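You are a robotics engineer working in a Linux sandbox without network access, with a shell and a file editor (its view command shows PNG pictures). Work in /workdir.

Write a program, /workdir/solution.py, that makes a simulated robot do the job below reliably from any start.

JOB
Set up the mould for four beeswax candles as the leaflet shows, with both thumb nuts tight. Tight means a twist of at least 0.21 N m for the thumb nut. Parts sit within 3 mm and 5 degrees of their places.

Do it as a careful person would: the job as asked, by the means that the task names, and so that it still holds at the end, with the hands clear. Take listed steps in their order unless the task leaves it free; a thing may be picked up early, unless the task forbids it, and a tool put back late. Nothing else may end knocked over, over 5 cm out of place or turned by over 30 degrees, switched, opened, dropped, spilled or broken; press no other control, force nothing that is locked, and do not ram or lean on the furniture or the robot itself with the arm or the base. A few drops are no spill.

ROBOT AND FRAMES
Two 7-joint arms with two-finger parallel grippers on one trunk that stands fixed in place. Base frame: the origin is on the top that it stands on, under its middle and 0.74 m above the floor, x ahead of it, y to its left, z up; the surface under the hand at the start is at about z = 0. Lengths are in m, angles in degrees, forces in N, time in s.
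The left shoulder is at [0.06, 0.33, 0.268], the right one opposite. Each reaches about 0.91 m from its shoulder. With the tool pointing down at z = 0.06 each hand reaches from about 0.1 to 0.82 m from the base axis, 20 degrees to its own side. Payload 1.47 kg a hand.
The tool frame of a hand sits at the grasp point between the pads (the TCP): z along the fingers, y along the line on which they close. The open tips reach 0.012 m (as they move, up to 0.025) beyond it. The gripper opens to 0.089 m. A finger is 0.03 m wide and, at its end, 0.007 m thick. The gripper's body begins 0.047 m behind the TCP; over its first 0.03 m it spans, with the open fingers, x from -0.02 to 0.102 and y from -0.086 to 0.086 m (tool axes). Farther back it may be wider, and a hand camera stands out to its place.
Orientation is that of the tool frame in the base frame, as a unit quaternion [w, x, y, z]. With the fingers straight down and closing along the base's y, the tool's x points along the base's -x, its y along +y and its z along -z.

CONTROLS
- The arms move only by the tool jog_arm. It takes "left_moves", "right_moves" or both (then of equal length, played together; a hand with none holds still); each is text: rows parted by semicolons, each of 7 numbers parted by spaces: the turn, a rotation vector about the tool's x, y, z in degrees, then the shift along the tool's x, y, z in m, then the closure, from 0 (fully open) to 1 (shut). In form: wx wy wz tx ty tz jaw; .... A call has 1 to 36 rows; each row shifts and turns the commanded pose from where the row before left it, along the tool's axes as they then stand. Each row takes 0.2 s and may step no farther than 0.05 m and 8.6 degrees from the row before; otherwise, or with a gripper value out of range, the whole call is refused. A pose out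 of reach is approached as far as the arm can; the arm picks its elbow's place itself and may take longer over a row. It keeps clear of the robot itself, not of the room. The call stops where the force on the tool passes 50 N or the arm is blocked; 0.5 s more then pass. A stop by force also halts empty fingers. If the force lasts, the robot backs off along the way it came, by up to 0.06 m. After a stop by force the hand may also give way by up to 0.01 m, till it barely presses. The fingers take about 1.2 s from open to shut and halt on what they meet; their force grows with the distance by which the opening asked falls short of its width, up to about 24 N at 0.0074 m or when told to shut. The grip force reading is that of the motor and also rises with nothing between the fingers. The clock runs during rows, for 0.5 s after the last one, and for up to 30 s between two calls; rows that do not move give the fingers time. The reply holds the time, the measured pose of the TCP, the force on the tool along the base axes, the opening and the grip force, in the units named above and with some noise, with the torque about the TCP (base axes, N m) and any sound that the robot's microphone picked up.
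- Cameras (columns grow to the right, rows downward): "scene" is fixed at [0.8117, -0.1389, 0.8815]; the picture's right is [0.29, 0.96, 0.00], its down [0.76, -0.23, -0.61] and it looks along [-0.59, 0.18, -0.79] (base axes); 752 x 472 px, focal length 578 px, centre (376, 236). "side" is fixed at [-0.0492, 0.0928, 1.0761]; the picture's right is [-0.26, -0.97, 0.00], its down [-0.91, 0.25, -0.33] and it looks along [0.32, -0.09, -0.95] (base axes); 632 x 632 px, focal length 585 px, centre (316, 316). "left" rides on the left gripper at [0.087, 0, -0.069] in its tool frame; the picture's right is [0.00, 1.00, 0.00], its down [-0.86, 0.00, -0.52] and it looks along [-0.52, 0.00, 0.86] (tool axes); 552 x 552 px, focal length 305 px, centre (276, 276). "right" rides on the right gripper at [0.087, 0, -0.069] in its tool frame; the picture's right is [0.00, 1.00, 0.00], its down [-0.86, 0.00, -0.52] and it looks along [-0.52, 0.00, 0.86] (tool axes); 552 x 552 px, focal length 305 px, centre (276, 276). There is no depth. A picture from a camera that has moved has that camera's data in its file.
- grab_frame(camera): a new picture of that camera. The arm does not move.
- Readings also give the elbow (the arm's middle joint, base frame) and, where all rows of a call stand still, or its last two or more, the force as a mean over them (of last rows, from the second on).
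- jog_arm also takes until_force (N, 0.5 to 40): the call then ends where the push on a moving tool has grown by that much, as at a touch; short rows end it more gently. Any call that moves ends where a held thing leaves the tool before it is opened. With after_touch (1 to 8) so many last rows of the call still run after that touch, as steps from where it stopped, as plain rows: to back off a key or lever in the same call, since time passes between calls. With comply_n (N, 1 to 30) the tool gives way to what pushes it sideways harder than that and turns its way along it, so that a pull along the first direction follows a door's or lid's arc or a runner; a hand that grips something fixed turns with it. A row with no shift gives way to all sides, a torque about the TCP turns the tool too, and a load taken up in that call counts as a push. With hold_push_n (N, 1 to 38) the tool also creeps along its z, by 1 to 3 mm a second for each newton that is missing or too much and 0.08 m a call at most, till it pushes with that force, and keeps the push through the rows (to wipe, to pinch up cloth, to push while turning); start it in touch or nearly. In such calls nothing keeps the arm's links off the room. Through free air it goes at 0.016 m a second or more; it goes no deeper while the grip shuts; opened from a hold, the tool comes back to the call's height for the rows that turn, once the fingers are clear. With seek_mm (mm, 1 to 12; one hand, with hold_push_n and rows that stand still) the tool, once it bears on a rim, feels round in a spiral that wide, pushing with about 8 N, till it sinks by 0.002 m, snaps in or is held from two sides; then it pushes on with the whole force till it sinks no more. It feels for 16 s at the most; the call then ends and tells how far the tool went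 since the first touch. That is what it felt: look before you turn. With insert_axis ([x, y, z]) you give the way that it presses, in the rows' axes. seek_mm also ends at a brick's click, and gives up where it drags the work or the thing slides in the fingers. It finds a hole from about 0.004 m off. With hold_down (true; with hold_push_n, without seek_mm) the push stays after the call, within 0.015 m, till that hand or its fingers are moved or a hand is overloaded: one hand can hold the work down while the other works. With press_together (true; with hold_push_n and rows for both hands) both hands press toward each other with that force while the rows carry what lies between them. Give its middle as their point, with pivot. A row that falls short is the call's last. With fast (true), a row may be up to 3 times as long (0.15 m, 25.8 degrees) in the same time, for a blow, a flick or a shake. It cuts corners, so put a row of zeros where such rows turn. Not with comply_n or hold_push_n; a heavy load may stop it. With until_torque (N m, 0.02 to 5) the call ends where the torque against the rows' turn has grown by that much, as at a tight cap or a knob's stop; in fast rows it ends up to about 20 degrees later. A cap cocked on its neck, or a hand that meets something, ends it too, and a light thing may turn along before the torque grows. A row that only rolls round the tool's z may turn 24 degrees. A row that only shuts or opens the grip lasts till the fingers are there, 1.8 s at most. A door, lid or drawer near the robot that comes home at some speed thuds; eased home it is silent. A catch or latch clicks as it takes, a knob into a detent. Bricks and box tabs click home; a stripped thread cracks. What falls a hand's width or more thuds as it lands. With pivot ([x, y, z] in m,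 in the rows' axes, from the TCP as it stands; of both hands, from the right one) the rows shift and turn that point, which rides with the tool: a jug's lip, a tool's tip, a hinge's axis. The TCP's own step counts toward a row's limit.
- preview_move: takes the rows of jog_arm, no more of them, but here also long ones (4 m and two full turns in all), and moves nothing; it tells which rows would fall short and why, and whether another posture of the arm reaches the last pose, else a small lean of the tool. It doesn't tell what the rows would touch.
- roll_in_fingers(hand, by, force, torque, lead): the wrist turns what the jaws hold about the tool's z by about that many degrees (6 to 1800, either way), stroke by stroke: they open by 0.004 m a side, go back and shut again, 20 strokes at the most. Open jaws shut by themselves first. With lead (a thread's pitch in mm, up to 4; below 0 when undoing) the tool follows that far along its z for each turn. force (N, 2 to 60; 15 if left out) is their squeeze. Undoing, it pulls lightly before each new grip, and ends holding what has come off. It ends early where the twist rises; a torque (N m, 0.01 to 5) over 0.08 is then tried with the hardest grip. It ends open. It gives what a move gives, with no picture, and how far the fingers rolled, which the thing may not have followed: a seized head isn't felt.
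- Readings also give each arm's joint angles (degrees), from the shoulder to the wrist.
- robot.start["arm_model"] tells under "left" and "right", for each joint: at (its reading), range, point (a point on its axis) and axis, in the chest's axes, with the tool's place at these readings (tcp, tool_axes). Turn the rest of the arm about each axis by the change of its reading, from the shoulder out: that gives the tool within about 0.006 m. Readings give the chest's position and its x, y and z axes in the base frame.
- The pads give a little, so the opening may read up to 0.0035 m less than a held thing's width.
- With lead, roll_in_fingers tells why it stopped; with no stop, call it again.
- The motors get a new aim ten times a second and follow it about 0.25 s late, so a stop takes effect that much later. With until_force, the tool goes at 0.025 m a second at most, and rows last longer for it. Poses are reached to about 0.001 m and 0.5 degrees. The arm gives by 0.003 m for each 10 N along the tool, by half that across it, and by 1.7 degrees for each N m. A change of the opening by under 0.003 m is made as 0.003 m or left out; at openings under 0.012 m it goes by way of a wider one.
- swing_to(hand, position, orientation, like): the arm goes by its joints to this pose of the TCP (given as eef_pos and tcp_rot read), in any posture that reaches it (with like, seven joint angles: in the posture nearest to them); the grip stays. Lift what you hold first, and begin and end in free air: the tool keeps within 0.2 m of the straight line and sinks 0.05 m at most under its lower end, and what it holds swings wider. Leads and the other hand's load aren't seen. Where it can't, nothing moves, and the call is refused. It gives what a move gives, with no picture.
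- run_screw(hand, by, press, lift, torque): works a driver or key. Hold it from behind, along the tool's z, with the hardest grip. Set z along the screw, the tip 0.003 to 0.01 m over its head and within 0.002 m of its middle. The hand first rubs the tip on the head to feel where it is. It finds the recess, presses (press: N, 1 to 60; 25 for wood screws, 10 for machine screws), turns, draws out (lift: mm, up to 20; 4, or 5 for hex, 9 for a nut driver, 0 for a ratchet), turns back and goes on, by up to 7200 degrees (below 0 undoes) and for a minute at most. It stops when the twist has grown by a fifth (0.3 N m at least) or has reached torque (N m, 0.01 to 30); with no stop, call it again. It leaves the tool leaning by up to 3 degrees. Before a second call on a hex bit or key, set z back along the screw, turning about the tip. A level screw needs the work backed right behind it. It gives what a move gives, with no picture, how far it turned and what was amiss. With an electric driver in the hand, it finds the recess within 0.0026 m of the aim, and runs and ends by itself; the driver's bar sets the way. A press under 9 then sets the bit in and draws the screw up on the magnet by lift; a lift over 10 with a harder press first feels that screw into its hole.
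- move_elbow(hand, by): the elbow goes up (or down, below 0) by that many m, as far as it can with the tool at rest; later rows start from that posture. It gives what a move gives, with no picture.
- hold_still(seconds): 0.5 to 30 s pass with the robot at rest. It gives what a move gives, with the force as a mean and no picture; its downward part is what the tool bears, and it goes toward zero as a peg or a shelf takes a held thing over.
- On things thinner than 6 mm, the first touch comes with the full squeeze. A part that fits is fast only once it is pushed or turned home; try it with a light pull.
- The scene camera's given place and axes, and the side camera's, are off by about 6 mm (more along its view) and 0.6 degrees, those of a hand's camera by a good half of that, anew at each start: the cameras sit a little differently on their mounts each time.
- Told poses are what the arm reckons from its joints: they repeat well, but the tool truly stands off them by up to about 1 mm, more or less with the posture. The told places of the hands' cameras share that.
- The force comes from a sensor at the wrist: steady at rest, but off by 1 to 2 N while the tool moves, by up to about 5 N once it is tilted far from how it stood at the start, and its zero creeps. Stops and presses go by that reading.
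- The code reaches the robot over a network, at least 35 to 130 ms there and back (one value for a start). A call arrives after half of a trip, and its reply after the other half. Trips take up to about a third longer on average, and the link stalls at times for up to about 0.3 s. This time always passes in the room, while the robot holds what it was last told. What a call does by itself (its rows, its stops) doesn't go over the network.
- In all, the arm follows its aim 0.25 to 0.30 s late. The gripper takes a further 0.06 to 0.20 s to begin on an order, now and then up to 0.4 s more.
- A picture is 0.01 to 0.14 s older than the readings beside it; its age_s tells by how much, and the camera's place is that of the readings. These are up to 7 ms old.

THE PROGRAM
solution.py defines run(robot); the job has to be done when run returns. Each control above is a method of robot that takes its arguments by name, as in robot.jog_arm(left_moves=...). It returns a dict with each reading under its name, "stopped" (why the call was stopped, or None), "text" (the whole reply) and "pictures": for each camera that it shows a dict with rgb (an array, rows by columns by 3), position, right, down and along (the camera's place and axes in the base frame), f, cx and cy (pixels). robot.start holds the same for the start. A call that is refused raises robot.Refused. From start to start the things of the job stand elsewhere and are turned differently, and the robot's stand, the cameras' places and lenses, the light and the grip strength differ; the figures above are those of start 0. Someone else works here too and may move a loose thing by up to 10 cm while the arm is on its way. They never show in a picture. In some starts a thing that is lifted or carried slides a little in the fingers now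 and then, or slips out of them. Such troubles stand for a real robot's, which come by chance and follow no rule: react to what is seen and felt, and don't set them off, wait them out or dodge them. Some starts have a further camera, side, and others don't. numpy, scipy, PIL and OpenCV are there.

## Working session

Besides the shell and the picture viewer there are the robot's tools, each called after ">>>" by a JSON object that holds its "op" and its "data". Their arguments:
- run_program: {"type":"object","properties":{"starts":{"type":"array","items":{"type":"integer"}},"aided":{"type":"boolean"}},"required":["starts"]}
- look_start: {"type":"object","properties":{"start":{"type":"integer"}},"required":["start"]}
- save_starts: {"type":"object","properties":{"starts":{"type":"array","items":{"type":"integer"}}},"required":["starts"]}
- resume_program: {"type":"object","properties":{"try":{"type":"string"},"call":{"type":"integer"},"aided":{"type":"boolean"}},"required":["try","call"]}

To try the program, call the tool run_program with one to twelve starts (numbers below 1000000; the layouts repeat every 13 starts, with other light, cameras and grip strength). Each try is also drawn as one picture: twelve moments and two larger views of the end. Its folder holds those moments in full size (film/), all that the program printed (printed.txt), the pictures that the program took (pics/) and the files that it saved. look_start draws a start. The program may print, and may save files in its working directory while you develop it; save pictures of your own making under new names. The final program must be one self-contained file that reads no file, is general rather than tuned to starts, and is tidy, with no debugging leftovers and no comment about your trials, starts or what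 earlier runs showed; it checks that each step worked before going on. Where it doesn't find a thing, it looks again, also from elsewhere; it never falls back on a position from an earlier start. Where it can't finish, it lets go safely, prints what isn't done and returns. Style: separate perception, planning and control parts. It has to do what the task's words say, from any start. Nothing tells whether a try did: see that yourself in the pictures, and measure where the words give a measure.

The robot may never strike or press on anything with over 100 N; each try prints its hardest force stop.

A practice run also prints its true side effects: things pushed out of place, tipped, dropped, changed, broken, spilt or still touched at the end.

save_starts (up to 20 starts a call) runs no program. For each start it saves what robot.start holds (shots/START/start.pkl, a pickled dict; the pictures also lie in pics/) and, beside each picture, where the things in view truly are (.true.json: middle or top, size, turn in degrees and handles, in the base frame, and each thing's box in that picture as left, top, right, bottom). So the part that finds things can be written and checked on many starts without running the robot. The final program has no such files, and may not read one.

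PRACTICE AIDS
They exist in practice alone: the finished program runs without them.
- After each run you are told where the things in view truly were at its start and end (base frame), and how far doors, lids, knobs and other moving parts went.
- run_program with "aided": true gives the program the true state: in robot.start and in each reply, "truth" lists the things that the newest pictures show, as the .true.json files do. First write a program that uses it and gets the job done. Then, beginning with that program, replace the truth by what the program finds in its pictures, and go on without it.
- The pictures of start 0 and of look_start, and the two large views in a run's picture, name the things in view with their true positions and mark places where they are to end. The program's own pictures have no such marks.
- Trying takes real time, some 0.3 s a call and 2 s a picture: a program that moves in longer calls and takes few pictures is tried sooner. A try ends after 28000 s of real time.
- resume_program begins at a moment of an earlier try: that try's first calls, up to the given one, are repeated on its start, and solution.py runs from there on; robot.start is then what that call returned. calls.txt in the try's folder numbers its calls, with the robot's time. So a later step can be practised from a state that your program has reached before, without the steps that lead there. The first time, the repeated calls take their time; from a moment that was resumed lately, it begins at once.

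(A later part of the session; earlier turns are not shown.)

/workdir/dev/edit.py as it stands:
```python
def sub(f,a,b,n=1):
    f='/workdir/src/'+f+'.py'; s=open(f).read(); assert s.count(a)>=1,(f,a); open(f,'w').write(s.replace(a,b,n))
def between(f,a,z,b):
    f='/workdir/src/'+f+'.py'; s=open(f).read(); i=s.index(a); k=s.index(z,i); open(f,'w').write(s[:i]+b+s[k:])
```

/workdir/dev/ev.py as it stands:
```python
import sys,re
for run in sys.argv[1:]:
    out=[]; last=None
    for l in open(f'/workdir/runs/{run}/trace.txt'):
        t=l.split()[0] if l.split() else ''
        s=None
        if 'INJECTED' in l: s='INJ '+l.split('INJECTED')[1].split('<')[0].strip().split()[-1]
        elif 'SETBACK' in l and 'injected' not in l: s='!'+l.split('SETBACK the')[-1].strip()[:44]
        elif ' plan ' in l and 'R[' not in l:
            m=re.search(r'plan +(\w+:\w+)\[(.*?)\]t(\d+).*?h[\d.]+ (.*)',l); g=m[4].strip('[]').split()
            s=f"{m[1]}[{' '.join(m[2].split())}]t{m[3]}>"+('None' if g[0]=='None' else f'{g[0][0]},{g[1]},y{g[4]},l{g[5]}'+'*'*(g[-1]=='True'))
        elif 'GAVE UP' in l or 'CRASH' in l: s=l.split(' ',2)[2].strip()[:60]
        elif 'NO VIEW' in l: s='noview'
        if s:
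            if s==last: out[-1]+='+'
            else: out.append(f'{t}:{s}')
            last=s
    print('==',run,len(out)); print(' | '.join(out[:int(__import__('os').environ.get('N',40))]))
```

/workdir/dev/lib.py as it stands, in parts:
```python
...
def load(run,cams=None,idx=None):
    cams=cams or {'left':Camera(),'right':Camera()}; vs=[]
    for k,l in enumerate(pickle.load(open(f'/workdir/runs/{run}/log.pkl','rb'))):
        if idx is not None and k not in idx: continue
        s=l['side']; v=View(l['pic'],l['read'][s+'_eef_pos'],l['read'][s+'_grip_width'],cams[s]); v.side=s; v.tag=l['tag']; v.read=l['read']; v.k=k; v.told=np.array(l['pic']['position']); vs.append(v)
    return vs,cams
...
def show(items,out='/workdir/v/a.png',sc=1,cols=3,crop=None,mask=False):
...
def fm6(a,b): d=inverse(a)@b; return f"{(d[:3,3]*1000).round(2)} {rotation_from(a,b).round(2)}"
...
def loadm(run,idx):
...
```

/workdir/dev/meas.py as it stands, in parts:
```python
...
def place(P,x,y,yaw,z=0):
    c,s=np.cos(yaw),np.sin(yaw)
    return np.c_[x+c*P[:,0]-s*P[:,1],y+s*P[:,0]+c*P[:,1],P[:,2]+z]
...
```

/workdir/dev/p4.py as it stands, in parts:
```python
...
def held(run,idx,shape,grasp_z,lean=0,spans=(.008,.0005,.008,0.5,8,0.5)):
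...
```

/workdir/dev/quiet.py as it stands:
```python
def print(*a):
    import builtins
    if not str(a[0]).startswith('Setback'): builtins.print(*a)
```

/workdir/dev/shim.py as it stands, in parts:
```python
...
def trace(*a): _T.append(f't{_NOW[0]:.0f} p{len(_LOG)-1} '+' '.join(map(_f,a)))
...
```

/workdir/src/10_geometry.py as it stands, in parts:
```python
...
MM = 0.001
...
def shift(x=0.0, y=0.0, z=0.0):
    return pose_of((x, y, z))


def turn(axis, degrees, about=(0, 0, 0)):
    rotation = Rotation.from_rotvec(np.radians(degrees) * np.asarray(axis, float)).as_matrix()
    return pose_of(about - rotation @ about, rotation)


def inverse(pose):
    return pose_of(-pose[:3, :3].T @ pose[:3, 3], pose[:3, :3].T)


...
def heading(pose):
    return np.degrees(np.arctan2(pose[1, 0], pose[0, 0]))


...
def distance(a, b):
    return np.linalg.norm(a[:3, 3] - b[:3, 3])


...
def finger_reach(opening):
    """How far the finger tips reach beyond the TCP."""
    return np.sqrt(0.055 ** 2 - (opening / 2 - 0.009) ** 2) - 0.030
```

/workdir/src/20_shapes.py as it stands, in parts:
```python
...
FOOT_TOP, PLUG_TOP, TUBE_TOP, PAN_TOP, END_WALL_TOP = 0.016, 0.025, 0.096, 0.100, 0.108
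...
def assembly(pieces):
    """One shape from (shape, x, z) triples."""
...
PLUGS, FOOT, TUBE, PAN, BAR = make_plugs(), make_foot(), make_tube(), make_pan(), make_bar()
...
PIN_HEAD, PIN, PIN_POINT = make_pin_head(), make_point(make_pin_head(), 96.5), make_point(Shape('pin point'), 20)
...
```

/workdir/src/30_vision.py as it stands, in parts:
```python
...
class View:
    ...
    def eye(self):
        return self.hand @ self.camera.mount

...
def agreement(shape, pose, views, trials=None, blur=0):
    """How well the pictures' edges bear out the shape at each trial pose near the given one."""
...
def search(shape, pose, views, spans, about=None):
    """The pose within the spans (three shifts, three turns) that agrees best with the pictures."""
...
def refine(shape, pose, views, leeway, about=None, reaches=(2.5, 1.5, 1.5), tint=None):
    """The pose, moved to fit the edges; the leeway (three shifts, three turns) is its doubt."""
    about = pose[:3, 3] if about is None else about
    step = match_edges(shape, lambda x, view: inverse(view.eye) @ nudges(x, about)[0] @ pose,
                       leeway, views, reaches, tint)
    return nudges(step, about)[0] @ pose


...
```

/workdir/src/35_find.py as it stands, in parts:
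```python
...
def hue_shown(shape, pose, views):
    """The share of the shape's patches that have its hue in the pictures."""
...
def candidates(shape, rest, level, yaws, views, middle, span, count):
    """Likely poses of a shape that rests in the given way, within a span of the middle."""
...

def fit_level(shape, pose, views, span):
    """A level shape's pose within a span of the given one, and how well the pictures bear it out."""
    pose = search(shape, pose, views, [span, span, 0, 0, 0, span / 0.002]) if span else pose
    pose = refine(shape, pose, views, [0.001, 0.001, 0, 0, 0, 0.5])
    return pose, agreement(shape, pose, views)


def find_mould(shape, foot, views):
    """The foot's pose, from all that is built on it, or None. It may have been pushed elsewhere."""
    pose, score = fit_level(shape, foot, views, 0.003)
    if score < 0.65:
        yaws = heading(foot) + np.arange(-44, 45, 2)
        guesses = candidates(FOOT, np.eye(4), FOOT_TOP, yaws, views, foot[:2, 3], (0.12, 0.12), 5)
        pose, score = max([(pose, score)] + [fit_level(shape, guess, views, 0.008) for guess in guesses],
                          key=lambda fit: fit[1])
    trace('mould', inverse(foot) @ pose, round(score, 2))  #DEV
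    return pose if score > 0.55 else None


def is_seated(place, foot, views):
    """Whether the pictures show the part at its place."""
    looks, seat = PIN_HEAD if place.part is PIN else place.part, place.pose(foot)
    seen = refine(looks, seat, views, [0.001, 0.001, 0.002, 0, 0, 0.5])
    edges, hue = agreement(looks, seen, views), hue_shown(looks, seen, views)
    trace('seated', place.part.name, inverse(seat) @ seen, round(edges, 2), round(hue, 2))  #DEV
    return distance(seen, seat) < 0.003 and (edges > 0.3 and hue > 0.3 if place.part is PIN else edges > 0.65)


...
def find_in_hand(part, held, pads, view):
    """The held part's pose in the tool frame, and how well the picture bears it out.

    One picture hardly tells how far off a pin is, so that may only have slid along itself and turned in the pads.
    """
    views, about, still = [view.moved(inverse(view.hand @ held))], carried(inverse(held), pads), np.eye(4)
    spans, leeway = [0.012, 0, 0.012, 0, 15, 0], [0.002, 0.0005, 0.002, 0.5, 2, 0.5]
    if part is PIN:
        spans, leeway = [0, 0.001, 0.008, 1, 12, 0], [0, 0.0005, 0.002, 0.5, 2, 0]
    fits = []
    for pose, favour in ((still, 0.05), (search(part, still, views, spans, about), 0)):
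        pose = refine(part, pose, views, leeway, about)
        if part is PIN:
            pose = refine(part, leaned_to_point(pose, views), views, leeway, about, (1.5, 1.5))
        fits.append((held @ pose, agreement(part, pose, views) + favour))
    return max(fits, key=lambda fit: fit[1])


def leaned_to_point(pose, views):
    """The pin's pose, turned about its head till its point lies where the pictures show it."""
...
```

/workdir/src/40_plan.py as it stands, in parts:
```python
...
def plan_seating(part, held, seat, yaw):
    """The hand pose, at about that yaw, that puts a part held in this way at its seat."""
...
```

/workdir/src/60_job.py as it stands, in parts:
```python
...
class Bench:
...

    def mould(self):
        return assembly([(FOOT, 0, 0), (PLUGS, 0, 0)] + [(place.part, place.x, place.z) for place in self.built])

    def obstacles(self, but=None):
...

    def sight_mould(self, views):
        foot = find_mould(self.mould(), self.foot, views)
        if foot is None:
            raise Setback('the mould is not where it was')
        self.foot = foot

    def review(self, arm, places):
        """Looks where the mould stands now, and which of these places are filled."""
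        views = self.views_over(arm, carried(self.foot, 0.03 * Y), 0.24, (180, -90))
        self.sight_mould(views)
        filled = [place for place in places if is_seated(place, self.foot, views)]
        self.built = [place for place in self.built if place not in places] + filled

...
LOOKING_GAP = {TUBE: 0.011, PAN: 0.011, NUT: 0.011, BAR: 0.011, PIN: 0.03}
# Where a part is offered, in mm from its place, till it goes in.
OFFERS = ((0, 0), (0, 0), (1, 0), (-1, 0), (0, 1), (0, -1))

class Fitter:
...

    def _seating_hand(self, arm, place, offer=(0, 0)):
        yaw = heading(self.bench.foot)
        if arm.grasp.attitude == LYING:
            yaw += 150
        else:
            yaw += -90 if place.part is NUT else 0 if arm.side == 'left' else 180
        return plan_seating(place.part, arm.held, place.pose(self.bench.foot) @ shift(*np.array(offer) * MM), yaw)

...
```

```bash
cd /workdir && for r in runs/042_*; do echo -n "$(basename $r): "; grep -h "tighten" $r/trace.txt | awk '{n=NF; printf "%s/%s[%s %s %s] ",substr($4,1,1),$5,$(n-2),$(n-1),$n}'; echo; done; cat dev/shim.py
```

```text
042_start32: T/33.5[10 35 43] T/54.5[24 28 28] T/14[21 15 11] T/14[7 29 34] 
042_start33: T/66[12 27 27] T/18.5[0 27 31] T/24.5[2 36 39] T/21[-9 23 38] 
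042_start34: F/165[4 4 5] T/79[20 30 36] T/101[26 25 33] T/38.5[12 38 34] T/14[-5 26 34] 
042_start35: T/25.5[18 24 33] T/47.5[20 28 30] T/28[-7 23 44] T/10.5[27 27 31] 
042_start36: T/134[22 28 30] T/145[24 29 33] T/7[0 40 36] T/14[11 31 35] 
042_start37: 
042_start38: T/68.5[13 27 30] T/18.5[0 30 27] T/28[12 41 42] T/17.5[7 30 33] 
042_start39: T/40.5[16 33 37] T/132[18 32 35] T/7[0 34 31] T/7[0 41 38] 
042_start40: T/110[21 25 30] T/18.5[0 30 28] T/24.5[8 28 35] T/24.5[19 27 33] 
042_start41: T/33.5[8 28 40] T/78[23 19 14] T/17.5[19 16 13] T/10.5[9 31 35] 
042_start42: F/165[0 8 14] T/37[15 27 32] T/114[21 30 30] T/14[21 16 12] T/28[2 29 31] 
042_start43: T/159.5[21 31 37] T/18.5[0 26 37] T/28[9 41 31] T/24.5[23 30 39] 

import pickle as _pk
_LOG=[]; _T=[]; _NOW=[0]; _CK=[]; _RESTS=list(RACKED)+[r for v in ASTRAY.values() for r in v]; _START={}; _FIX=[LEAFLET_STAND,HOLDERS[PIN],HOLDERS[TUBE]]
np.set_printoptions(precision=2,suppress=True,linewidth=200)
def keep(arm,picture):
    p=dict(picture); p['rgb']=cv2.imencode('.png',p['rgb'])[1]
    _LOG.append(dict(tag=f't{_NOW[0]:.0f}',side=arm.side,pic=p,mount=arm.camera.mount,held=arm.held,part=arm.grasp and arm.grasp.part.name,read={k:v for k,v in arm.reply.items() if k not in('pictures','arm_model')}))
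def _f(a):
    if isinstance(a,np.ndarray) and a.shape==(4,4):
        return '<'+' '.join(f'{v:.1f}' for v in a[:3,3]*1000)+'|'+' '.join(f'{v:.1f}' for v in rotation_from(np.eye(4),a))+'>'
    if isinstance(a,(list,tuple)): return '['+' '.join(map(_f,a))+']'
    if isinstance(a,(float,np.floating)): return f'{a:.4g}'
    return str(a)
def describe(t): return f'{t.part.name[-4:]}:{attitude(t)[:3]}{"R"*t.rest.racked}{(t.middle*1000).round().astype(int)}t{angle_between(t.pose[:3,2],Z):.0f}e{t.edges:.2f}h{t.hue:.1f}'
def trace(*a): _T.append(f't{_NOW[0]:.0f} p{len(_LOG)-1} '+' '.join(map(_f,a)))
def heard(arm,control,arguments):
    r=arm.reply; _NOW[0]=r['t']; s=r['stopped']
    if s and 'asked' not in s: trace('STOP',arm.side,arm.pose,s[:200])
    if 'out of reach' in r['text']: trace('REACH',arm.side,arm.pose)
    for k,v in r.items():
        if 'sound' in k or 'heard' in k: trace('SOUND',k,v)
def _places(j): return j.tubes+j.pan+j.nuts+j.bar+j.pins
def checkpoint(j):
    b=j.bench; P=_places(j)
    if j.fitter.holder(): return
    _CK.append(dict(t=_NOW[0],foot=b.foot,built=[P.index(p) for p in b.built],z=[p.z for p in P],loose=[(_RESTS.index(t.rest),t.pose) for t in b.loose],
        fixtures=[(_FIX.index(s),p) for s,p in b.fixtures],arms={s:(a.camera.mount,a.aim,a.jaw) for s,a in b.arms.items()},walls={P.index(k):v for k,v in j.tightener.wall_heights.items()},
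        steps=len(j.steps)+_START.get('cut',0),start=_START,last=b.last_seen))
    _pk.dump(_CK,open('ck.pkl','wb')); trace('CK',len(_CK)-1,len(b.built))
def _restore(j,c):
    b=j.bench; P=_places(j); b.foot=c['foot']; b.built=[P[i] for i in c['built']]; b.last_seen=c['last'] if c['last'].ndim==1 else c['last'][:3,3]
    for p,z in zip(P,c['z']): p.z=z
    for i,pose in c['loose']:
        t=object.__new__(Thing); t.rest=_RESTS[i]; t.part=t.rest.part; t.pose=pose; t.edges=t.hue=1; b.loose.append(t)
    b.fixtures=[(_FIX[s],p) for s,p in c['fixtures']]
    for s,a in b.arms.items(): a.camera.mount,a.aim,a.jaw=c['arms'][s]
    j.tightener.wall_heights={P[k]:v for k,v in c['walls'].items()}; j.steps=j.steps[-c['steps']:]
_FAULTS=dict(globals().get('FAULTS',{})); _CARRIES={}; _swing=Arm.swing
def _faulty(arm,pose,joints):
    g=arm.grasp
    if g and distance(pose,arm.aim)>0.13 and g.attitude==UPRIGHT:
        n=g.part.name.split()[-1]; k=_CARRIES[n]=_CARRIES.get(n,-1)+1
        if (n,k) in _FAULTS:
            f=_FAULTS[n,k]; rng=np.random.default_rng(int(arm.aim[0,3]*1e5)%1000+k); f=rng.uniform(0.15,0.9) if f is None else f
            a=arm.aim; m=pose_of(a[:3,3]*(1-f)+f*pose[:3,3],a[:3,:3]@Rotation.from_rotvec(np.radians(rotation_from(a,pose))*f).as_matrix())
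            _swing(arm,m,arm.kinematics.posture(m)[0]); arm.grasp=None; arm.jaw=1-(g.grip.width+0.012)/0.089
            arm.move(shift(*(0.06*unit(pose[:3,3]-a[:3,3])))@m,step=0.02); trace('INJECTED',n,arm.aim)
            raise Setback(f'the {g.part.name} slipped out of the fingers (injected)',arm.aim[:3,3])
    _swing(arm,pose,joints)
if _FAULTS: Arm.swing=_faulty
def run(robot):
    try:
        c=_pk.loads(RESUME) if 'RESUME' in globals() else None
        if c: robot.start.update(c['start'])
        _START.update({k:robot.start[k] for k in('arm_model','chest position')})
        j=Job(robot)
        if c: _restore(j,c)
        if 'STOP_AFTER' in globals(): j.steps=j.steps[:len(j.steps)-8+STOP_AFTER]; _START['cut']=8-STOP_AFTER
        if 'experiment' in globals(): experiment(j,robot)
        else: j.do()
    except Exception:
        import traceback; trace('CRASH',traceback.format_exc()); print('CRASH',traceback.format_exc()[-400:])
    finally:
        open('trace.txt','w').write('\n'.join(_T)+'\n'); _pk.dump(_LOG,open('log.pkl','wb')); _pk.dump(_CK,open('ck.pkl','wb')); print('end t',_NOW[0])
```

```bash
cd /workdir && cat > /tmp/a.py <<'E'
exec(open('/workdir/dev/lib.py').read())
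vs=loadm('042_start35',[38,39,41,64,65])
for v in vs[:4]:
    p=v.hand@v.held
    best=[]
    for sd in range(3):
        q=search(PAN,p@shift(*np.random.default_rng(sd).normal(size=3)*0.0005),[v],[.004,.004,.006,4,3,1]); q=refine(PAN,q,[v],[.003]*3+[2]*3); best.append((agreement(PAN,q,[v]),q))
    s,q=max(best,key=lambda b:b[0])
    print(v.k,round(agreement(PAN,p,[v]),2),round(s,2),fm6(p,q),'| held',fm6(np.eye(4),v.held), '|', fm6(np.eye(4),inverse(v.hand)@q))
    v.q=q
show([(vs[2],[(PAN,vs[2].hand@vs[2].held)]),(vs[2],[(PAN,vs[2].q)]),(vs[2],[])],sc=1,cols=3)
E
python3 /tmp/a.py
```

```text
38 0.38 0.9 [-0.57  1.32 -1.02] [-0.72  0.68  0.06] | held [ 0.17  0.   16.9 ] [180.     0.    -0.02] | [-0.41 -1.32 17.92] [179.28  -0.09   1.06]
39 0.53 0.94 [-0.51  0.76 -1.04] [0.22 0.54 0.46] | held [ 0.13 -0.43 16.79] [-179.72   -0.61    0.01] | [-0.38 -1.21 17.82] [-179.5     0.11   -0.84]
41 0.63 0.92 [1.98 0.64 2.32] [ 0.17 -0.47  0.49] | held [-2.56 -0.55 20.1 ] [-179.97   -0.6    -2.4 ] | [-0.52 -1.18 17.83] [-179.81    0.16   -1.66]
64 0.93 0.96 [0.   0.03 0.03] [-0.06  0.33 -0.  ] | held [-0.6  -1.22 17.73] [-179.47    0.21  -10.12] | [-0.59 -1.25 17.7 ] [-179.5     0.21  -10.64]
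```

View /workdir/v/a.png

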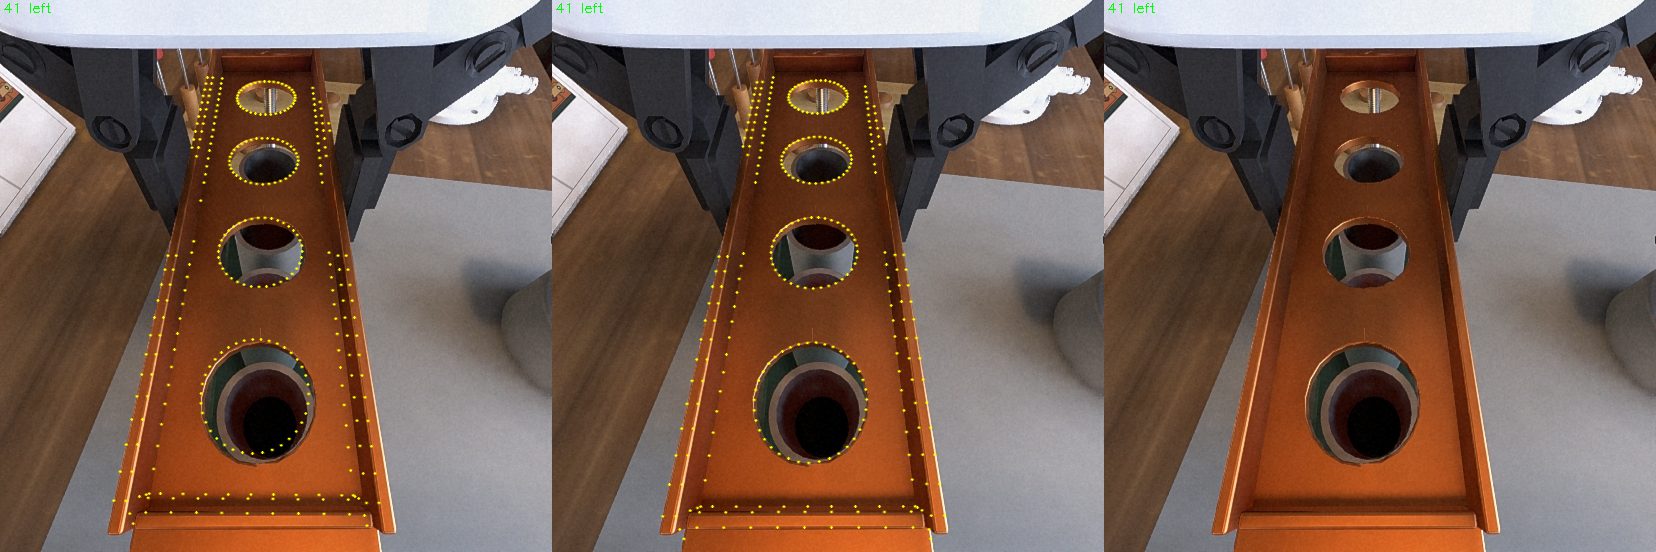

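```bash
cd /workdir && cat > /tmp/a.py <<'E'
import glob,re,numpy as np
R={}
for f in sorted(glob.glob('/workdir/runs/04[02]_*/trace.txt')):
    part=None;n=0
    for l in open(f):
        if ' took ' in l: part=l.split()[3]+l.split()[4][:3]; n=0
        m=re.search(r'lined up <(.*)\|(.*)>',l)
        if m: lu=np.array((m[1]+' '+m[2]).split(),float)
        m=re.search(r'entry (\w+) <(.*)\|(.*)>',l)
        if m:
            e=np.array((m[2]+' '+m[3]).split(),float); R.setdefault(part[:7],[]).append((f.split('/')[3][-2:],n,m[1]=='True',lu,e)); n+=1
for p,L in R.items():
    A=np.array([np.hypot(*l[3][:2]) for l in L]); F=np.array([l[2] for l in L]); first=np.array([l[1]==0 for l in L])
    print(p,len(L),'first ok',(~F&first).sum(),'/',first.sum(),'err ok',A[~F].mean().round(2),'err fail',A[F].mean().round(2) if F.any() else None,'p90',np.percentile(A,90).round(2))
for l in R['pouring']:
    if l[0]!='35': print(l[0],l[1],'X' if l[2] else 'ok',l[3][[0,1,5]],l[4][[0,1,2,5]])
E
python3 /tmp/a.py
```

```text
tuberig 69 first ok 69 / 69 err ok 0.53 err fail None p90 0.98
pouring 46 first ok 11 / 18 err ok 0.63 err fail 0.53 p90 0.95
thumbnu 34 first ok 21 / 34 err ok 0.51 err fail 0.61 p90 0.9
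wickbar 35 first ok 9 / 17 err ok 0.57 err fail 0.53 p90 0.96
wickpin 75 first ok 66 / 68 err ok 0.54 err fail 0.35 p90 0.99
tubelef 2 first ok 2 / 2 err ok 0.2 err fail None p90 0.28
24 0 X [0.  0.1 0.3] [ 0.1  0.2 -5.2  0. ]
25 0 ok [-0.4  0.8  0.3] [-0.4  0.9 -6.2  0.3]
26 0 ok [-0.3 -0.6  0.2] [-0.2 -0.3 -6.   0.2]
28 0 X [-0.2  0.2 -0.1] [-0.4  0.4 -1.5 -0.1]
28 1 X [0.3 0.3 0.1] [ 0.1 -0.  -5.3  0.2]
29 0 ok [-0.8  0.2 -0.1] [-0.5 -0.2 -6.3  0.1]
31 0 ok [ 0.1 -0.1  0.1] [-0.1 -0.5 -5.8  0.1]
32 0 X [0.5 0.3 0.4] [-0.2 -0.1 -1.5  0.3]
32 1 X [ 0.5  0.5 -0.2] [-0.4  0.3 -2.4 -0.2]
32 2 ok [-0.8  0.1 -0.2] [-1.   0.  -5.7 -0.2]
33 0 ok [ 0.1 -0.  -0.1] [-0.7  0.1 -5.8 -0.1]
34 0 X [-0.4 -0.   0. ] [-0.2 -0.3 -2.8 -0.1]
34 1 X [ 0.3  0.9 -0.1] [ 0.6  0.4 -2.4 -0.2]
34 2 X [-0.9  0.4  0.3] [-0.5  0.3 -0.6  0.3]
34 3 ok [-0.1 -0.3 -0.1] [-0.4 -0.1 -5.6 -0.2]
36 0 ok [ 0.2  0.1 -0.1] [ 0.6 -0.6 -6.3 -0.1]
37 0 X [-0.5 -0.8 -0.1] [-0.5 -1.2 -0.7 -0.1]
37 1 X [ 0.9 -0.2  0. ] [ 1.1 -0.6 -1.   0. ]
37 2 X [ 0.1 -0.3  0. ] [ 1.  -0.4 -1.   0. ]
37 3 X [-0.   0.6  0. ] [-0.4  0.5 -0.1  0. ]
37 4 ok [ 0.3 -0.8  0. ] [ 0.2 -0.4 -5.9  0. ]
38 0 ok [ 0.8 -0.1  0.2] [ 0.3 -0.  -6.4  0.2]
39 0 ok [0.9 0.2 0. ] [ 0.6 -0.  -5.9  0. ]
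40 0 ok [ 0.6 -0.8  0.3] [ 0.2  0.2 -6.3  0.2]
41 0 X [0.1 0.4 0.3] [-0.   0.3 -1.   0.3]
41 1 X [ 0.3  0.2 -0.2] [-0.2  0.3 -5.7 -0.2]
42 0 ok [ 0.6 -0.4 -0.3] [ 0.5  0.3 -5.5 -0.3]
43 0 ok [ 0.3  0.1 -0.4] [ 0.4  0.1 -5.7 -0.4]
```

```bash
cd /workdir && cp -r src src_v3 && cat > /tmp/e.py <<'E'
exec(open('/workdir/dev/edit.py').read())
sub('35_find','''def find_mould(shape, foot, views):
    """The foot's pose, from all that is built on it, or None. It may have been pushed elsewhere."""
    pose, score = fit_level(shape, foot, views, 0.003)
    if score < 0.65:
        yaws = heading(foot) + np.arange(-44, 45, 2)
        guesses = candidates(FOOT, np.eye(4), FOOT_TOP, yaws, views, foot[:2, 3], (0.12, 0.12), 5)
        pose, score = max([(pose, score)] + [fit_level(shape, guess, views, 0.008) for guess in guesses],
                          key=lambda fit: fit[1])
''','''def find_mould(shapes, foot, views):
    """The foot's pose, from the best fit of the shapes that the mould may have, or None. It may have been pushed away."""
    pose, score = best_fit(fit_level(shape, foot, views, 0.003) for shape in shapes)
    if score < 0.65:
        yaws = heading(foot) + np.arange(-44, 45, 2)
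        guesses = candidates(FOOT, np.eye(4), FOOT_TOP, yaws, views, foot[:2, 3], (0.12, 0.12), 5)
        pose, score = best_fit([(pose, score)] + [fit_level(shape, guess, views, 0.008)
                                                  for guess in guesses for shape in shapes])
''')
sub('35_find','''def fit_level(shape''','''def best_fit(fits):
    """The best of some (pose, score) pairs."""
    return max(fits, key=lambda fit: fit[1])


def fit_level(shape''')
sub('35_find','''    seen = refine(looks, seat, views, [0.001, 0.001, 0.002, 0, 0, 0.5])
    edges, hue = agreement(looks, seen, views), hue_shown(looks, seen, views)
''','''    poses = [refine(looks, guess, views, [0.001, 0.001, 0.002, 0, 0, 0.5])
             for guess in (seat, search(looks, seat, views, [0.0015, 0.0015, 0, 0, 0, 0.7]))]
    seen, edges = best_fit((pose, agreement(looks, pose, views) - (distance(pose, seat) > 0.003)) for pose in poses)
    hue = hue_shown(looks, seen, views)
''')
sub('35_find','''    return distance(seen, seat) < 0.003 and (edges > 0.3 and hue > 0.3 if place.part is PIN else edges > 0.65)''',
'''    return edges > 0.3 and hue > 0.3 if place.part is PIN else edges > 0.65''')
sub('35_find','''    fits = []
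    for pose, favour in ((still, 0.05), (search(part, still, views, spans, about), 0)):
''','''    guesses, fits = [(still, 0.05), (search(part, still, views, spans, about), 0)], []
    if part in (PAN, BAR):
        guesses += [(search(part, pose, views, [0.003, 0.002, 0.003, 1, 2, 0.7], about), 0) for pose, _ in guesses]
    for pose, favour in guesses:
''')
sub('35_find','''    return max(fits, key=lambda fit: fit[1])


def leaned''','''    return best_fit(fits)


def leaned''')
sub('60_job','''    def mould(self):
        return assembly([(FOOT, 0, 0), (PLUGS, 0, 0)] + [(place.part, place.x, place.z) for place in self.built])
''','''    def mould(self, filled=None):
        """The foot with the parts in these places, or with all that is built on it."""
        places = self.built if filled is None else filled
        return assembly([(FOOT, 0, 0), (PLUGS, 0, 0)] + [(place.part, place.x, place.z) for place in places])
''')
sub('60_job','''    def sight_mould(self, views):
        foot = find_mould(self.mould(), self.foot, views)
''','''    def sight_mould(self, views, doubtful=()):
        """Finds where the mould stands now. Any one of the doubtful places may be other than it is thought to be."""
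        variants = [self.built] + [set(self.built) ^ {place} for place in doubtful]
        foot = find_mould([self.mould(filled) for filled in variants], self.foot, views)
''')
sub('60_job','''        self.sight_mould(views)
        filled''','''        self.sight_mould(views, places)
        filled''')
sub('60_job','''# Where a part is offered, in mm from its place, till it goes in.
OFFERS = ((0, 0), (0, 0), (1, 0), (-1, 0), (0, 1), (0, -1))''','''# Where a part is offered till it goes in: mm along and across the foot from its place, and degrees of yaw.
OFFERS = ((0, 0, 0), (0, 0, 0), (0, 1, 0), (0, -1, 0), (1, 0, 0), (-1, 0, 0), (0, 0, 0.4), (0, 0, -0.4))''')
sub('60_job','''offer=(0, 0)):''','''offer=OFFERS[0]):''')
sub('60_job','''        return plan_seating(place.part, arm.held, place.pose(self.bench.foot) @ shift(*np.array(offer) * MM), yaw)''',
'''        seat = place.pose(self.bench.foot) @ shift(*np.array(offer[:2]) * MM) @ turn(Z, offer[2])
        return plan_seating(place.part, arm.held, seat, yaw)''')
E
python3 /tmp/e.py; cat src/40_plan.py
```

```text
# ======================================================================================
# Planning: postures, grasps and hand poses
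# ======================================================================================
MIRROR = {'left': 1, 'right': -1}
SHOULDER = np.array([0.06, 0.33])
# With the wrist flipped over, a hand pointing down reaches close to its own arm's base.
FLIP_PATH = ((0, -25, 0, 120, 0, 85, -90), (-30, -12, 35, 110, 50, 35, -80), (-65, 8, 80, 102, 100, -15, -70),
             (-100, 22, 120, 108, 135, -60, -60), (-110, 31, 128, 117, 155, -84, -58))
SWING_RADII = (0.215, 0.48)
CLEAR_HEIGHT = 0.165
FINGER_HALF_WIDTH = 0.015
# The undersides of the gripper's body, camera, box and wrist: from x, to x, half width and z, in the tool frame.
HAND_FACES = ((-0.025, 0.025, 0.05, -0.047), (0.07, 0.102, 0.021, -0.055), (-0.057, -0.025, 0.018, -0.077),
              (-0.036, 0.07, 0.045, -0.1), (-0.05, 0.05, 0.05, -0.17))


class Kinematics:
    """The arm's joints, as the robot describes them."""

    def __init__(self, start, side):
        model = start['arm_model'][side]
        self.mirror = MIRROR[side]
        self.at, self.axes = np.array(model['at']), unit(np.array(model['axis']))
        self.low, self.high = (np.array(model['range']) + (2, -2)).T
        self.points = np.array(model['point']) + start['chest position']
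        self.tool = pose_of(np.array(model['tcp']) + start['chest position'], np.array(model['tool_axes']).T)
        self.shoulder = SHOULDER * (1, self.mirror)

    def forward(self, joints):
        """The hand's pose, and each joint's point and axis."""
        pose, points, axes = np.eye(4), [], []
        for point, axis, change in zip(self.points, self.axes, joints - self.at):
            points.append(carried(pose, point))
            axes.append(pose[:3, :3] @ axis)
            pose = pose @ turn(axis, change, point)
        return pose @ self.tool, np.array(points), np.array(axes)

    def posture(self, hand):
        """Joint angles with the wrist flipped that come nearest to the pose, and whether they reach it."""
        bearing = self.mirror * self.bearing(hand)
        roll = wrapped(self.mirror * hand_yaw(hand) - bearing + 20)
        joints, ease = np.array([-60 - bearing, 18, 70, 135, 155, -45, roll]), np.array([1, 1, 1, 1, 0.1, 1, 1])
        for _ in range(80):
            pose, points, axes = self.forward(joints)
            miss = np.r_[hand[:3, 3] - pose[:3, 3], 0.3 * pose[:3, :3] @ np.radians(rotation_from(pose, hand))]
            if np.linalg.norm(miss) < 1e-4:
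                return joints, True
            slopes = np.vstack([np.cross(axes, pose[:3, 3] - points).T, 0.3 * axes.T]) * ease
            step = np.degrees(ease * np.linalg.solve(slopes.T @ slopes + 1e-5 * np.eye(7), slopes.T @ miss))
            joints += step * min(1, 12 / np.abs(step).max())
            joints[6] = wrapped(joints[6])
            ease[:6] *= (self.low < joints)[:6] & (joints < self.high)[:6]
            joints[:6] = np.clip(joints, self.low, self.high)[:6]
        return joints, False

    def bearing(self, pose):
        return np.degrees(np.arctan2(*(pose[:2, 3] - self.shoulder)[::-1]))

    def radius(self, pose):
        return np.linalg.norm(pose[:2, 3] - self.shoulder)

    def has_room(self, hand):
        """Whether the wrist and the hand's camera stay far enough from the arm's own base."""
        return (self.radius(hand @ shift(z=-0.21)) > (0.175 if hand[2, 3] < 0.085 else 0.147)
                and self.radius(hand @ shift(x=0.1)) > 0.15)

    def swing_point(self, hand):
        """The pose, moved in or out to where the arm can swing to and from."""
        radius = self.radius(hand)
        return shift(*unit(hand[:2, 3] - self.shoulder) * (np.clip(radius, *SWING_RADII) - radius)) @ hand


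def hand_points(opening):
    """Points on the fingers and their links, and under the gripper's body and what that carries, in the tool frame."""
    inner, tip = opening / 2, finger_reach(opening)
    pad = [(0, 0), (0.007, 0), (0.007, 0.008), (0.013, 0.009), (0, 0.012), (0.014, 0.02), (0, 0.024), (0.014, 0.034), (0, 0.04)]
    link = np.linspace((inner + 0.018, tip - 0.045), (0.054 + 0.37 * opening, -0.036 - 0.36 * opening), 6)
    half = [(x, inner + out, tip - back) for x in np.linspace(-1, 1, 7) * FINGER_HALF_WIDTH for out, back in pad]
    half += [(x, y, z) for x in (-0.008, 0, 0.008) for y, z in link]
    for low, high, width, z in HAND_FACES:
        half += [(x, y, z) for x in np.linspace(low, high, 8) for y in np.linspace(0, width, 7)]
    return np.vstack([np.array(half) * (1, side, 1) for side in (-1, 1)])


def nearest(points, obstacles):
    """The gap between the points and the obstacles, which are shapes with their poses."""
    return min(shape.gap(carried(inverse(pose), points)) for shape, pose in obstacles)


def clearance(hand, opening, obstacles):
    """The gap that the hand keeps to the obstacles on its way down to this pose."""
    points = carried(hand, hand_points(opening))
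    return nearest(np.vstack([points + rise * Z for rise in (0, 0.015, 0.03, 0.05, 0.08)]), obstacles)


class Grip:
    """One way to take a part.

    It has the part's width there, the opening for it, the finger tips' height over the part's underside,
    and the leans to try. It lies so far along a long or a lying part, at these yaws from its length.
    Only grips of a low cost leave the hand room to seat the part.
    """

    def __init__(self, width, opening, tips, leans, along=0.0, yaws=(0, 180), cost=0):
        self.width, self.opening, self.tips, self.leans = width, opening, tips, leans
        self.along, self.yaws, self.cost = along, yaws, cost


UPRIGHT, LYING, FLIPPED = 'upright', 'lying', 'flipped'
ANY_LEAN, ENDWISE, ALONG = (0, 12, -15, -30, -45), (90, -90), (0, 0.03, -0.03, 0.06, -0.06, 0.085, -0.085)
AWKWARD = 4
GRIPS = {
    (TUBE, UPRIGHT): [Grip(0.040, 0.060, 0.046, (0, 4, 8)), Grip(0.040, 0.056, 0.058, (0, 4, 8), cost=1),
                      Grip(0.040, 0.050, 0.064, (0, -15, -30, 15), cost=AWKWARD)],
    (PAN, UPRIGHT): [Grip(0.054, 0.074, -0.005, (0, 6, 12)), Grip(0.054, 0.074, 0.001, (0, 6, 12), cost=1)]
    + [Grip(0.054, 0.064, 0.004, (0, -15, 15), along, cost=AWKWARD) for along in ALONG],
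    (NUT, UPRIGHT): [Grip(0.027, 0.044, 0.0015, (0, 5, 8, 11, 14)), Grip(0.027, 0.035, 0.004, (0, -15, -30), cost=AWKWARD)],
    (BAR, UPRIGHT): [Grip(0.018, 0.036, -0.005, (0, 6, 12)), Grip(0.018, 0.036, 0.001, (0, 6, 12), cost=1)]
    + [Grip(0.018, 0.028, 0.002, (0, -15, 15), along, cost=AWKWARD) for along in ALONG],
    (PIN, UPRIGHT): [Grip(0.015, 0.032, 0.092, (0, 4, 8))],
    (TUBE, LYING): [Grip(0.040, opening, 0.006, (25, 20) + ANY_LEAN, along, cost=cost)
                    for opening, along, cost in ((0.058, 0.05, 0), (0.05, 0.04, 1), (0.05, 0.065, 1), (0.05, 0.015, 2))]
    + [Grip(0.040, 0.05, 0.014, ANY_LEAN, 0.04, cost=2), Grip(0.080, 0.089, 0.006, ANY_LEAN, 0.04, ENDWISE, 2)],
    (PIN, LYING): [Grip(0.015, 0.028, 0.002, leans, along, yaws) for leans, along, yaws in (
        ((24, 20), 0.099, (0,)), ((-24, -35), 0.099, (180,)), ((0, 12, -12), 0.105, (0, 180)),
        ((-24, -35), 0.112, (0,)), ((24,), 0.112, (180,)))]
    + [Grip(0.004, 0.016, tips, (0,), along, cost=2) for tips, along in ((0.003, 0.07), (0.0045, 0.045))],
    (NUT, LYING): [Grip(0.027, 0.039, 0.006, (24, 20) + ANY_LEAN, 0.013), Grip(0.027, 0.034, 0.009, ANY_LEAN, 0.009, cost=3)]
    + [Grip(0.014, 0.024, tips, ANY_LEAN, 0.007, ENDWISE, cost) for tips, cost in ((0.004, 2), (0.016, 3))],
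    (NUT, FLIPPED): [Grip(0.027, 0.039, 0.001, (20,) + ANY_LEAN), Grip(0.014, 0.024, 0.0105, (0,), cost=3)]}
RADII = {TUBE: 0.020, PIN: 0.0074, NUT: 0.013}
LEAST_RIGHTING_LEAN = 20


def attitude(thing):
    rise = thing.pose[2, 2]
    return LYING if abs(rise) < 0.7 else UPRIGHT if rise > 0 or thing.part is not NUT else FLIPPED


class Grasp:
    """A grip on a thing by one arm, at a yaw and a lean, with the thing that far off the pads' middle."""

    def __init__(self, side, thing, grip, yaw, lean, offset):
        self.side, self.thing, self.grip, self.yaw, self.lean, self.offset = side, thing, grip, yaw, lean, offset
        self.part, self.attitude = thing.part, attitude(thing)
        self.frame = self._frame()
        tips = max(grip.tips, min(grip.tips, 0.001) + FINGER_HALF_WIDTH * np.sin(np.radians(abs(lean))))
        self.hand = (self.frame @ turn(Z, yaw * (self.attitude == LYING)) @ hand_down((offset, 0, tips), 0, lean)
                     @ shift(z=-finger_reach(grip.width)))

    def _frame(self):
        """Under the gripped spot with z upwards; a lying part's top points along -x."""
        pose, axis = self.thing.pose, self.thing.pose[:3, 2]
        if self.attitude == LYING:
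            up = unit(Z - axis[2] * axis)
            under = carried(pose, self.grip.along * Z) - RADII[self.part] * up
            return pose_of(under, np.column_stack([-axis, np.cross(axis, up), up]))
        up = axis * np.sign(axis[2])
        yaw = self.yaw + (heading(pose) if self.part in (PAN, BAR) else 0)
        under = self.thing.middle - self.part.middle[2] * up + self.grip.along * pose[:3, 0]
        return shift(*under) @ turn(unit(np.cross(Z, up)), angle_between(Z, up)) @ turn(Z, yaw)

    def on(self, thing):
        """The same grasp on the thing as it was seen anew."""
        return Grasp(self.side, thing, self.grip, self.yaw, self.lean, self.offset)

    @property
    def pads(self):
        """The middle of the pads' hold, in the tool frame."""
        return (finger_reach(self.grip.width) - 0.011) * Z

    @property
    def rights(self):
        """Whether leaning the hand back gives a tipped part a quarter turn towards upright."""
        return (self.side == 'left' and self.lean >= LEAST_RIGHTING_LEAN and not self.offset
                and (self.attitude == FLIPPED or self.attitude == LYING and self.yaw == 0))

    @property
    def can_seat(self):
        handy = self.attitude == UPRIGHT and self.grip.cost < AWKWARD and not self.offset
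        return handy or self.part is PIN and self.rights


def grasp_options(thing, side, kinematics):
    """All grasps of one arm on the thing, each with its cost."""
    pointing = attitude(thing) != LYING and thing.part not in (PAN, BAR)
    liked = kinematics.bearing(thing.pose) + 180 if pointing and thing.part is not PIN else -90 * kinematics.mirror
    for grip in GRIPS.get((thing.part, attitude(thing)), ()):
        offsets = (0, 0.009, -0.009) if thing.part in RADII and not thing.rest.racked else (0,)
        for yaw, lean, offset in product(liked + np.arange(0, 360, 15) if pointing else grip.yaws, grip.leans, offsets):
            grasp = Grasp(side, thing, grip, yaw, lean, offset)
            cost = (grip.cost + 2 * AWKWARD * bool(offset) + abs(wrapped(hand_yaw(grasp.hand) - liked)) / 90
                    + 10 * kinematics.radius(grasp.hand))
            if grasp.attitude == UPRIGHT:
                yield cost + abs(lean) / 8 + abs(grip.along) / 0.02, grasp
            else:
                yield cost + (-lean / 8 if grasp.rights else 8 + abs(lean) / 20), grasp


def plan_grasp(thing, arms, obstacles, failed):
    """The best grasp on the thing that is unlike the failed hand poses, or None; arms maps sides to kinematics."""
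    things = [thing]
    if thing.part is TUBE and attitude(thing) == LYING:
        things.append(copy.copy(thing))
        things[1].pose = thing.pose @ turn(Y, 180, TUBE.middle)
    underside = carried(thing.pose, thing.part.corners())[:, 2].min()
    ground = [(GROUND, shift(z=BOARD_TOP if thing.rest.racked else max(underside - 0.001, 0) * (underside > 0.004)))]
    options = [option for side in arms for thing in things for option in grasp_options(thing, side, arms[side])]
    best, least = None, np.inf
    for cost, grasp in sorted(options, key=lambda option: option[0]):
        hand, kinematics = grasp.hand, arms[grasp.side]
        if cost >= least or not kinematics.has_room(hand) or kinematics.radius(hand) > 0.62 or any(
                distance(hand, other) < 0.008 and np.linalg.norm(rotation_from(hand, other)) < 12 for other in failed):
            continue
        gap = clearance(hand, grasp.grip.opening, obstacles)
        cost += max(0, 0.006 - gap) / 0.001
        if (gap > 0.001 and cost < least and clearance(hand, grasp.grip.width, ground) > -0.001
                and all(kinematics.posture(raised(hand, rise))[1] for rise in (0.05, 0))):
            best, least = grasp, cost
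    return best


def plan_way_out(hand, body, obstacles):
    """Hand poses that take a part from under whatever hangs over it; body is the part's points in the base frame."""
    def merit(aside):
        way = np.vstack([np.linspace(0.006 * Z, 0.006 * Z + aside, 6), np.linspace(aside + 0.012 * Z, aside + 0.1 * Z, 15)])
        gap = nearest((body + way[:, None]).reshape(-1, 3), obstacles)
        if aside.any():
            gap = min(gap, *(clearance(shift(*part * aside) @ raised(hand, 0.006), 0.04, obstacles) for part in (0.5, 1)))
        return min(gap, 0.0005) - 0.02 * np.linalg.norm(aside)

    asides = [0 * X] + [carried(turn(Z, yaw), far * X) for far in (0.015, 0.03, 0.045) for yaw in range(0, 360, 30)]
    return raised(hand, 0.006), shift(*max(asides, key=merit)) @ raised(hand, 0.006)


def plan_seating(part, held, seat, yaw):
    """The hand pose, at about that yaw, that puts a part held in this way at its seat."""
    level = hand_down((0, 0, 0), yaw)
    axis = (level @ held)[:3, 2]
    hand = turn(unit(np.cross(axis, Z)), angle_between(axis, Z)) @ level
    if part in (PAN, BAR):
        hand = turn(Z, wrapped(heading(seat) - heading(hand @ held), 180)) @ hand
    return shift(*(seat[:3, 3] - (hand @ held)[:3, 3])) @ hand


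def plan_setting_down(grasp, held, foot, obstacles):
    """The hand pose that rests a held part on the free table in front of the mould.

    A grasp that rights the part turns it by a quarter. A part that stays lying points to the robot's left,
    which suits a righting grasp. An upright pin cannot stand, so it is laid down as far as the hand can lean.
    """
    tilt = 90 if grasp.rights else 60 if grasp.attitude == UPRIGHT and grasp.part is PIN else 0
    yaw = 180 * bool(tilt) + 180 * (grasp.side == 'right' and grasp.attitude != LYING)
    hand = turn(Z, heading(foot) + yaw) @ turn(Y, tilt) @ inverse(grasp.frame) @ grasp.hand
    body = carried(hand @ held, grasp.part.corners())
    lowest = min(body[:, 2].min(), carried(hand, hand_points(grasp.grip.width))[:, 2].min())
    middle = np.r_[carried(hand @ held, grasp.part.middle)[:2], lowest]

    def room(spot):
        change = shift(*(spot - middle))
        return min(clearance(change @ hand, grasp.grip.opening, obstacles), nearest(carried(change, body), obstacles), 0.03)

    free_table = [carried(foot, (x, y, 0)) for y in (0.135, 0.12, 0.15, 0.105) for x in (0, -0.03, 0.03, -0.06)]
    return shift(*(max(free_table, key=room) - middle)) @ hand
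```

```bash
cd /workdir && cat > /tmp/a.py <<'E'
exec(open('/workdir/dev/lib.py').read())
import time
for s in range(32,44):
    run=f'042_start{s}'; L=pickle.load(open(f'runs/{run}/log.pkl','rb'))
    for name,part,w in(('pouring pan',PAN,.054),('wick bar',BAR,.018)):
        idx=[k for k,l in enumerate(L) if l['part']==name][:3]
        if not idx: continue
        vs=loadm(run,idx); held=vs[0].held; pads=(finger_reach(w)-0.011)*Z; out=[]
        for v in vs:
            t=time.time(); held,sc=find_in_hand(part,held,pads,v); out.append(f'{sc:.2f}')
        nx=L[idx[-1]+1]['held'] if L[idx[-1]+1]['part']==name else L[idx[-1]]['held']
        print(s,name[-3:],out,'y',round(held[1,3]*1000,1),'vs old',fm6(nx,held),f'{time.time()-t:.1f}s')
E
python3 /tmp/a.py
```

```text
32 pan ['0.92', '0.94', '0.99'] y 0.4 vs old [-0.03 -0.09 -0.08] [ 1.19  0.07 -0.12] 0.3s
32 bar ['1.24', '1.33'] y 0.1 vs old [0.13 0.   0.12] [ 0.01 -0.05 -0.03] 0.2s
33 pan ['0.99', '0.91'] y 0.2 vs old [-0.02  0.01 -0.  ] [0.04 0.1  0.01] 0.3s
33 bar ['1.19', '1.27'] y 0.0 vs old [-0.06  0.03 -0.02] [-0.01 -0.09  0.  ] 0.2s
34 pan ['0.87', '0.96', '0.93'] y 0.3 vs old [-0.    0.02  0.  ] [ 0.18  0.01 -0.  ] 0.3s
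34 bar ['1.17', '1.29', '1.30'] y 0.2 vs old [0. 0. 0.] [0. 0. 0.] 0.2s
35 pan ['0.90', '0.98', '0.96'] y -1.3 vs old [2.05 0.73 2.14] [-0.44 -0.86  0.41] 0.3s
35 bar ['1.27', '1.29', '1.31'] y -1.6 vs old [-0.14  0.47  0.07] [1.05 0.33 0.37] 0.2s
36 pan ['0.98', '1.04'] y -0.0 vs old [-0.17  0.03 -0.25] [ 0.31  0.2  -0.06] 0.3s
36 bar ['1.16', '1.24'] y -0.2 vs old [-0.01 -0.   -0.01] [0.   0.01 0.02] 0.2s
37 pan ['0.96', '1.00', '1.01'] y 0.8 vs old [ 0.1  -0.07 -0.01] [ 1.16  0.09 -0.09] 0.3s
38 pan ['0.98', '0.98'] y 0.4 vs old [-0.   -0.04 -0.23] [ 0.45  0.22 -0.04] 0.3s
38 bar ['1.24', '1.28', '1.29'] y 0.2 vs old [ 0.02 -0.02 -0.01] [ 0.01 -0.02  0.  ] 0.2s
39 pan ['0.88', '0.95'] y -0.0 vs old [-0.41 -0.07 -0.51] [ 0.29  0.18 -0.06] 0.3s
39 bar ['1.20', '1.32'] y -0.3 vs old [ 0.12 -0.01  0.1 ] [ 0.   -0.02  0.01] 0.2s
40 pan ['0.91', '0.93'] y 0.3 vs old [ 0.81  0.07 -7.43] [ 0.88 -0.26 -0.01] 0.3s
40 bar ['1.21', '1.29'] y 0.2 vs old [-0.12  0.01 -0.04] [ 0.   -0.04 -0.04] 0.2s
41 pan ['0.92', '0.97', '0.99'] y 0.3 vs old [ 0.01 -0.04  0.14] [ 0.08 -0.11 -0.02] 0.3s
41 bar ['1.26', '1.29', '1.29'] y 0.1 vs old [0. 0. 0.] [0. 0. 0.] 0.2s
42 pan ['0.87', '0.88'] y -0.1 vs old [-0.11 -0.02 -0.38] [0.   0.13 0.1 ] 0.3s
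42 bar ['1.19', '1.21'] y -0.4 vs old [-0.15 -0.   -0.13] [0.01 0.02 0.04] 0.2s
43 pan ['1.01', '1.04'] y -0.1 vs old [-0.15  0.05 -0.36] [0.36 0.15 0.1 ] 0.3s
43 bar ['1.21', '1.31'] y -0.4 vs old [ 0.03  0.05 -0.05] [-0.    0.07  0.01] 0.2s
```

```bash
cd /workdir && sed -i 's/\[0.003, 0.002, 0.003, 1, 2, 0.7\]/[0.003, 0.002, 0.003, 0, 2, 0.7]/' src/35_find.py && N=40 python3 dev/ev.py 042_start40 | cut -c300-1500; grep -n "fell short" -B6 -A3 runs/042_start40/trace.txt | cut -c1-170 | head -40; cat dev/chaos.py dev/quiet.py
```

```text
13]t90>l,0.027,y0,l24* | t440:!thumb nut slipped out of the fingers | t441:!left arm fell short of a pose | t478:nut:lyi[323 167 13]t90>l,0.027,y180,l0 | t520:nut:lyi[364 26 13]t90>l,0.027,y0,l24* | t562:nut:upr[363 25 7]t1>l,0.027,y135,l0
120-t433 p73 took thumb nut left <364.9 43.9 31.3|116.2 111.4 -25.7> 25.6 23.9
121-t433 p73 way out [0.   0.   0.01]
122-t440 p73 STOP left <365.5 51.4 165.8|-5.0 -164.3 -1.7> stopped (left hand): the held thing left the tool; the commanded pose is now the measured one
123-t440 p73 SOUND heard thud
124-t440 p73 SETBACK the thumb nut slipped out of the fingers
125-t441 p73 miss [-3.9 -4.9  2.9] [-0.4  0.3 -1.2]
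126:t441 p73 SETBACK the left arm fell short of a pose
127-t449 p75 mould <-0.1 -0.1 0.0|0.0 0.0 0.0> 0.85
128-t449 p75 seated thumb nut <0.1 0.1 -0.0|0.0 0.0 -0.0> 0.08 0.04
129-t449 p75 seated thumb nut <0.4 0.2 -0.2|0.0 0.0 0.0> -0.11 0.04
_RATES=globals().get('RATES',dict(tube=0.25,pan=0.55,nut=0.35,bar=0.55,pin=0.25)); _PLAN={}; _RNG=[]
_rise0,_swing0,_take0=Arm.rise,Arm.swing,Fitter._take
def _drop(arm,to):
    g=arm.grasp; arm.grasp=None; _PLAN.clear(); arm.jaw=1-min(0.089,g.grip.width+0.012)/0.089
    try: arm.move(to,step=0.03)
    except Setback: pass
    trace('INJECTED',g.part.name,arm.aim)
    raise Setback(f'the {g.part.name} slipped out of the fingers (injected)',arm.aim[:3,3])
def _take1(self,grasp):
    if not _RNG: _RNG.append(np.random.default_rng(int(abs(self.bench.foot[0,3])*1e7)%100000+globals().get('SEED',0)))
    rng=_RNG[0]; _PLAN.clear()
    if rng.random()<(_RATES.get(grasp.part.name.split()[-1],0) if grasp.thing.rest.racked else 0.1):
        _PLAN.update({'lift':rng.uniform(0.3,1)} if rng.random()<0.5 else {'swing':rng.uniform(0.05,0.9)})
    return _take0(self,grasp)
def _rise1(arm):
    if arm.grasp and 'lift' in _PLAN:
        top,_=arm._top(arm.aim); a=arm.aim; f=_PLAN['lift']; low=raised(a,0.03)
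        m=pose_of(low[:3,3]*(1-f)+f*top[:3,3],a[:3,:3]); arm.move(low,m); _drop(arm,raised(m,0.02))
    _rise0(arm)
def _swing1(arm,pose,joints):
    if arm.grasp and 'swing' in _PLAN and distance(pose,arm.aim)>0.1:
        a=arm.aim; f=_PLAN['swing']; m=pose_of(a[:3,3]*(1-f)+f*pose[:3,3],a[:3,:3]@Rotation.from_rotvec(np.radians(rotation_from(a,pose))*f).as_matrix())
        m=arm.kinematics.swing_point(m); _swing0(arm,m,arm.kinematics.posture(m)[0]); _drop(arm,shift(*(0.05*unit(pose[:3,3]-a[:3,3])))@m)
    _swing0(arm,pose,joints)
Arm.rise,Arm.swing,Fitter._take=_rise1,_swing1,_take1
_fill0=Job.fill
def _fill1(j,places):
    for _ in range(3):
        try: return _fill0(j,places)
        except Unfinished as u:
            trace('GAVE UP',u); print('GAVE UP',u)
            if places[0].part not in(TUBE,PIN) or j.fitter.holder(): raise
            j.bench.built.append([p for p in places if p not in j.bench.built][0]); places=[p for p in places if p not in j.bench.built]
            if not places: return
Job.fill=_fill1
Job.check=lambda j: None
def print(*a):
    import builtins
    if not str(a[0]).startswith('Setback'): builtins.print(*a)
```

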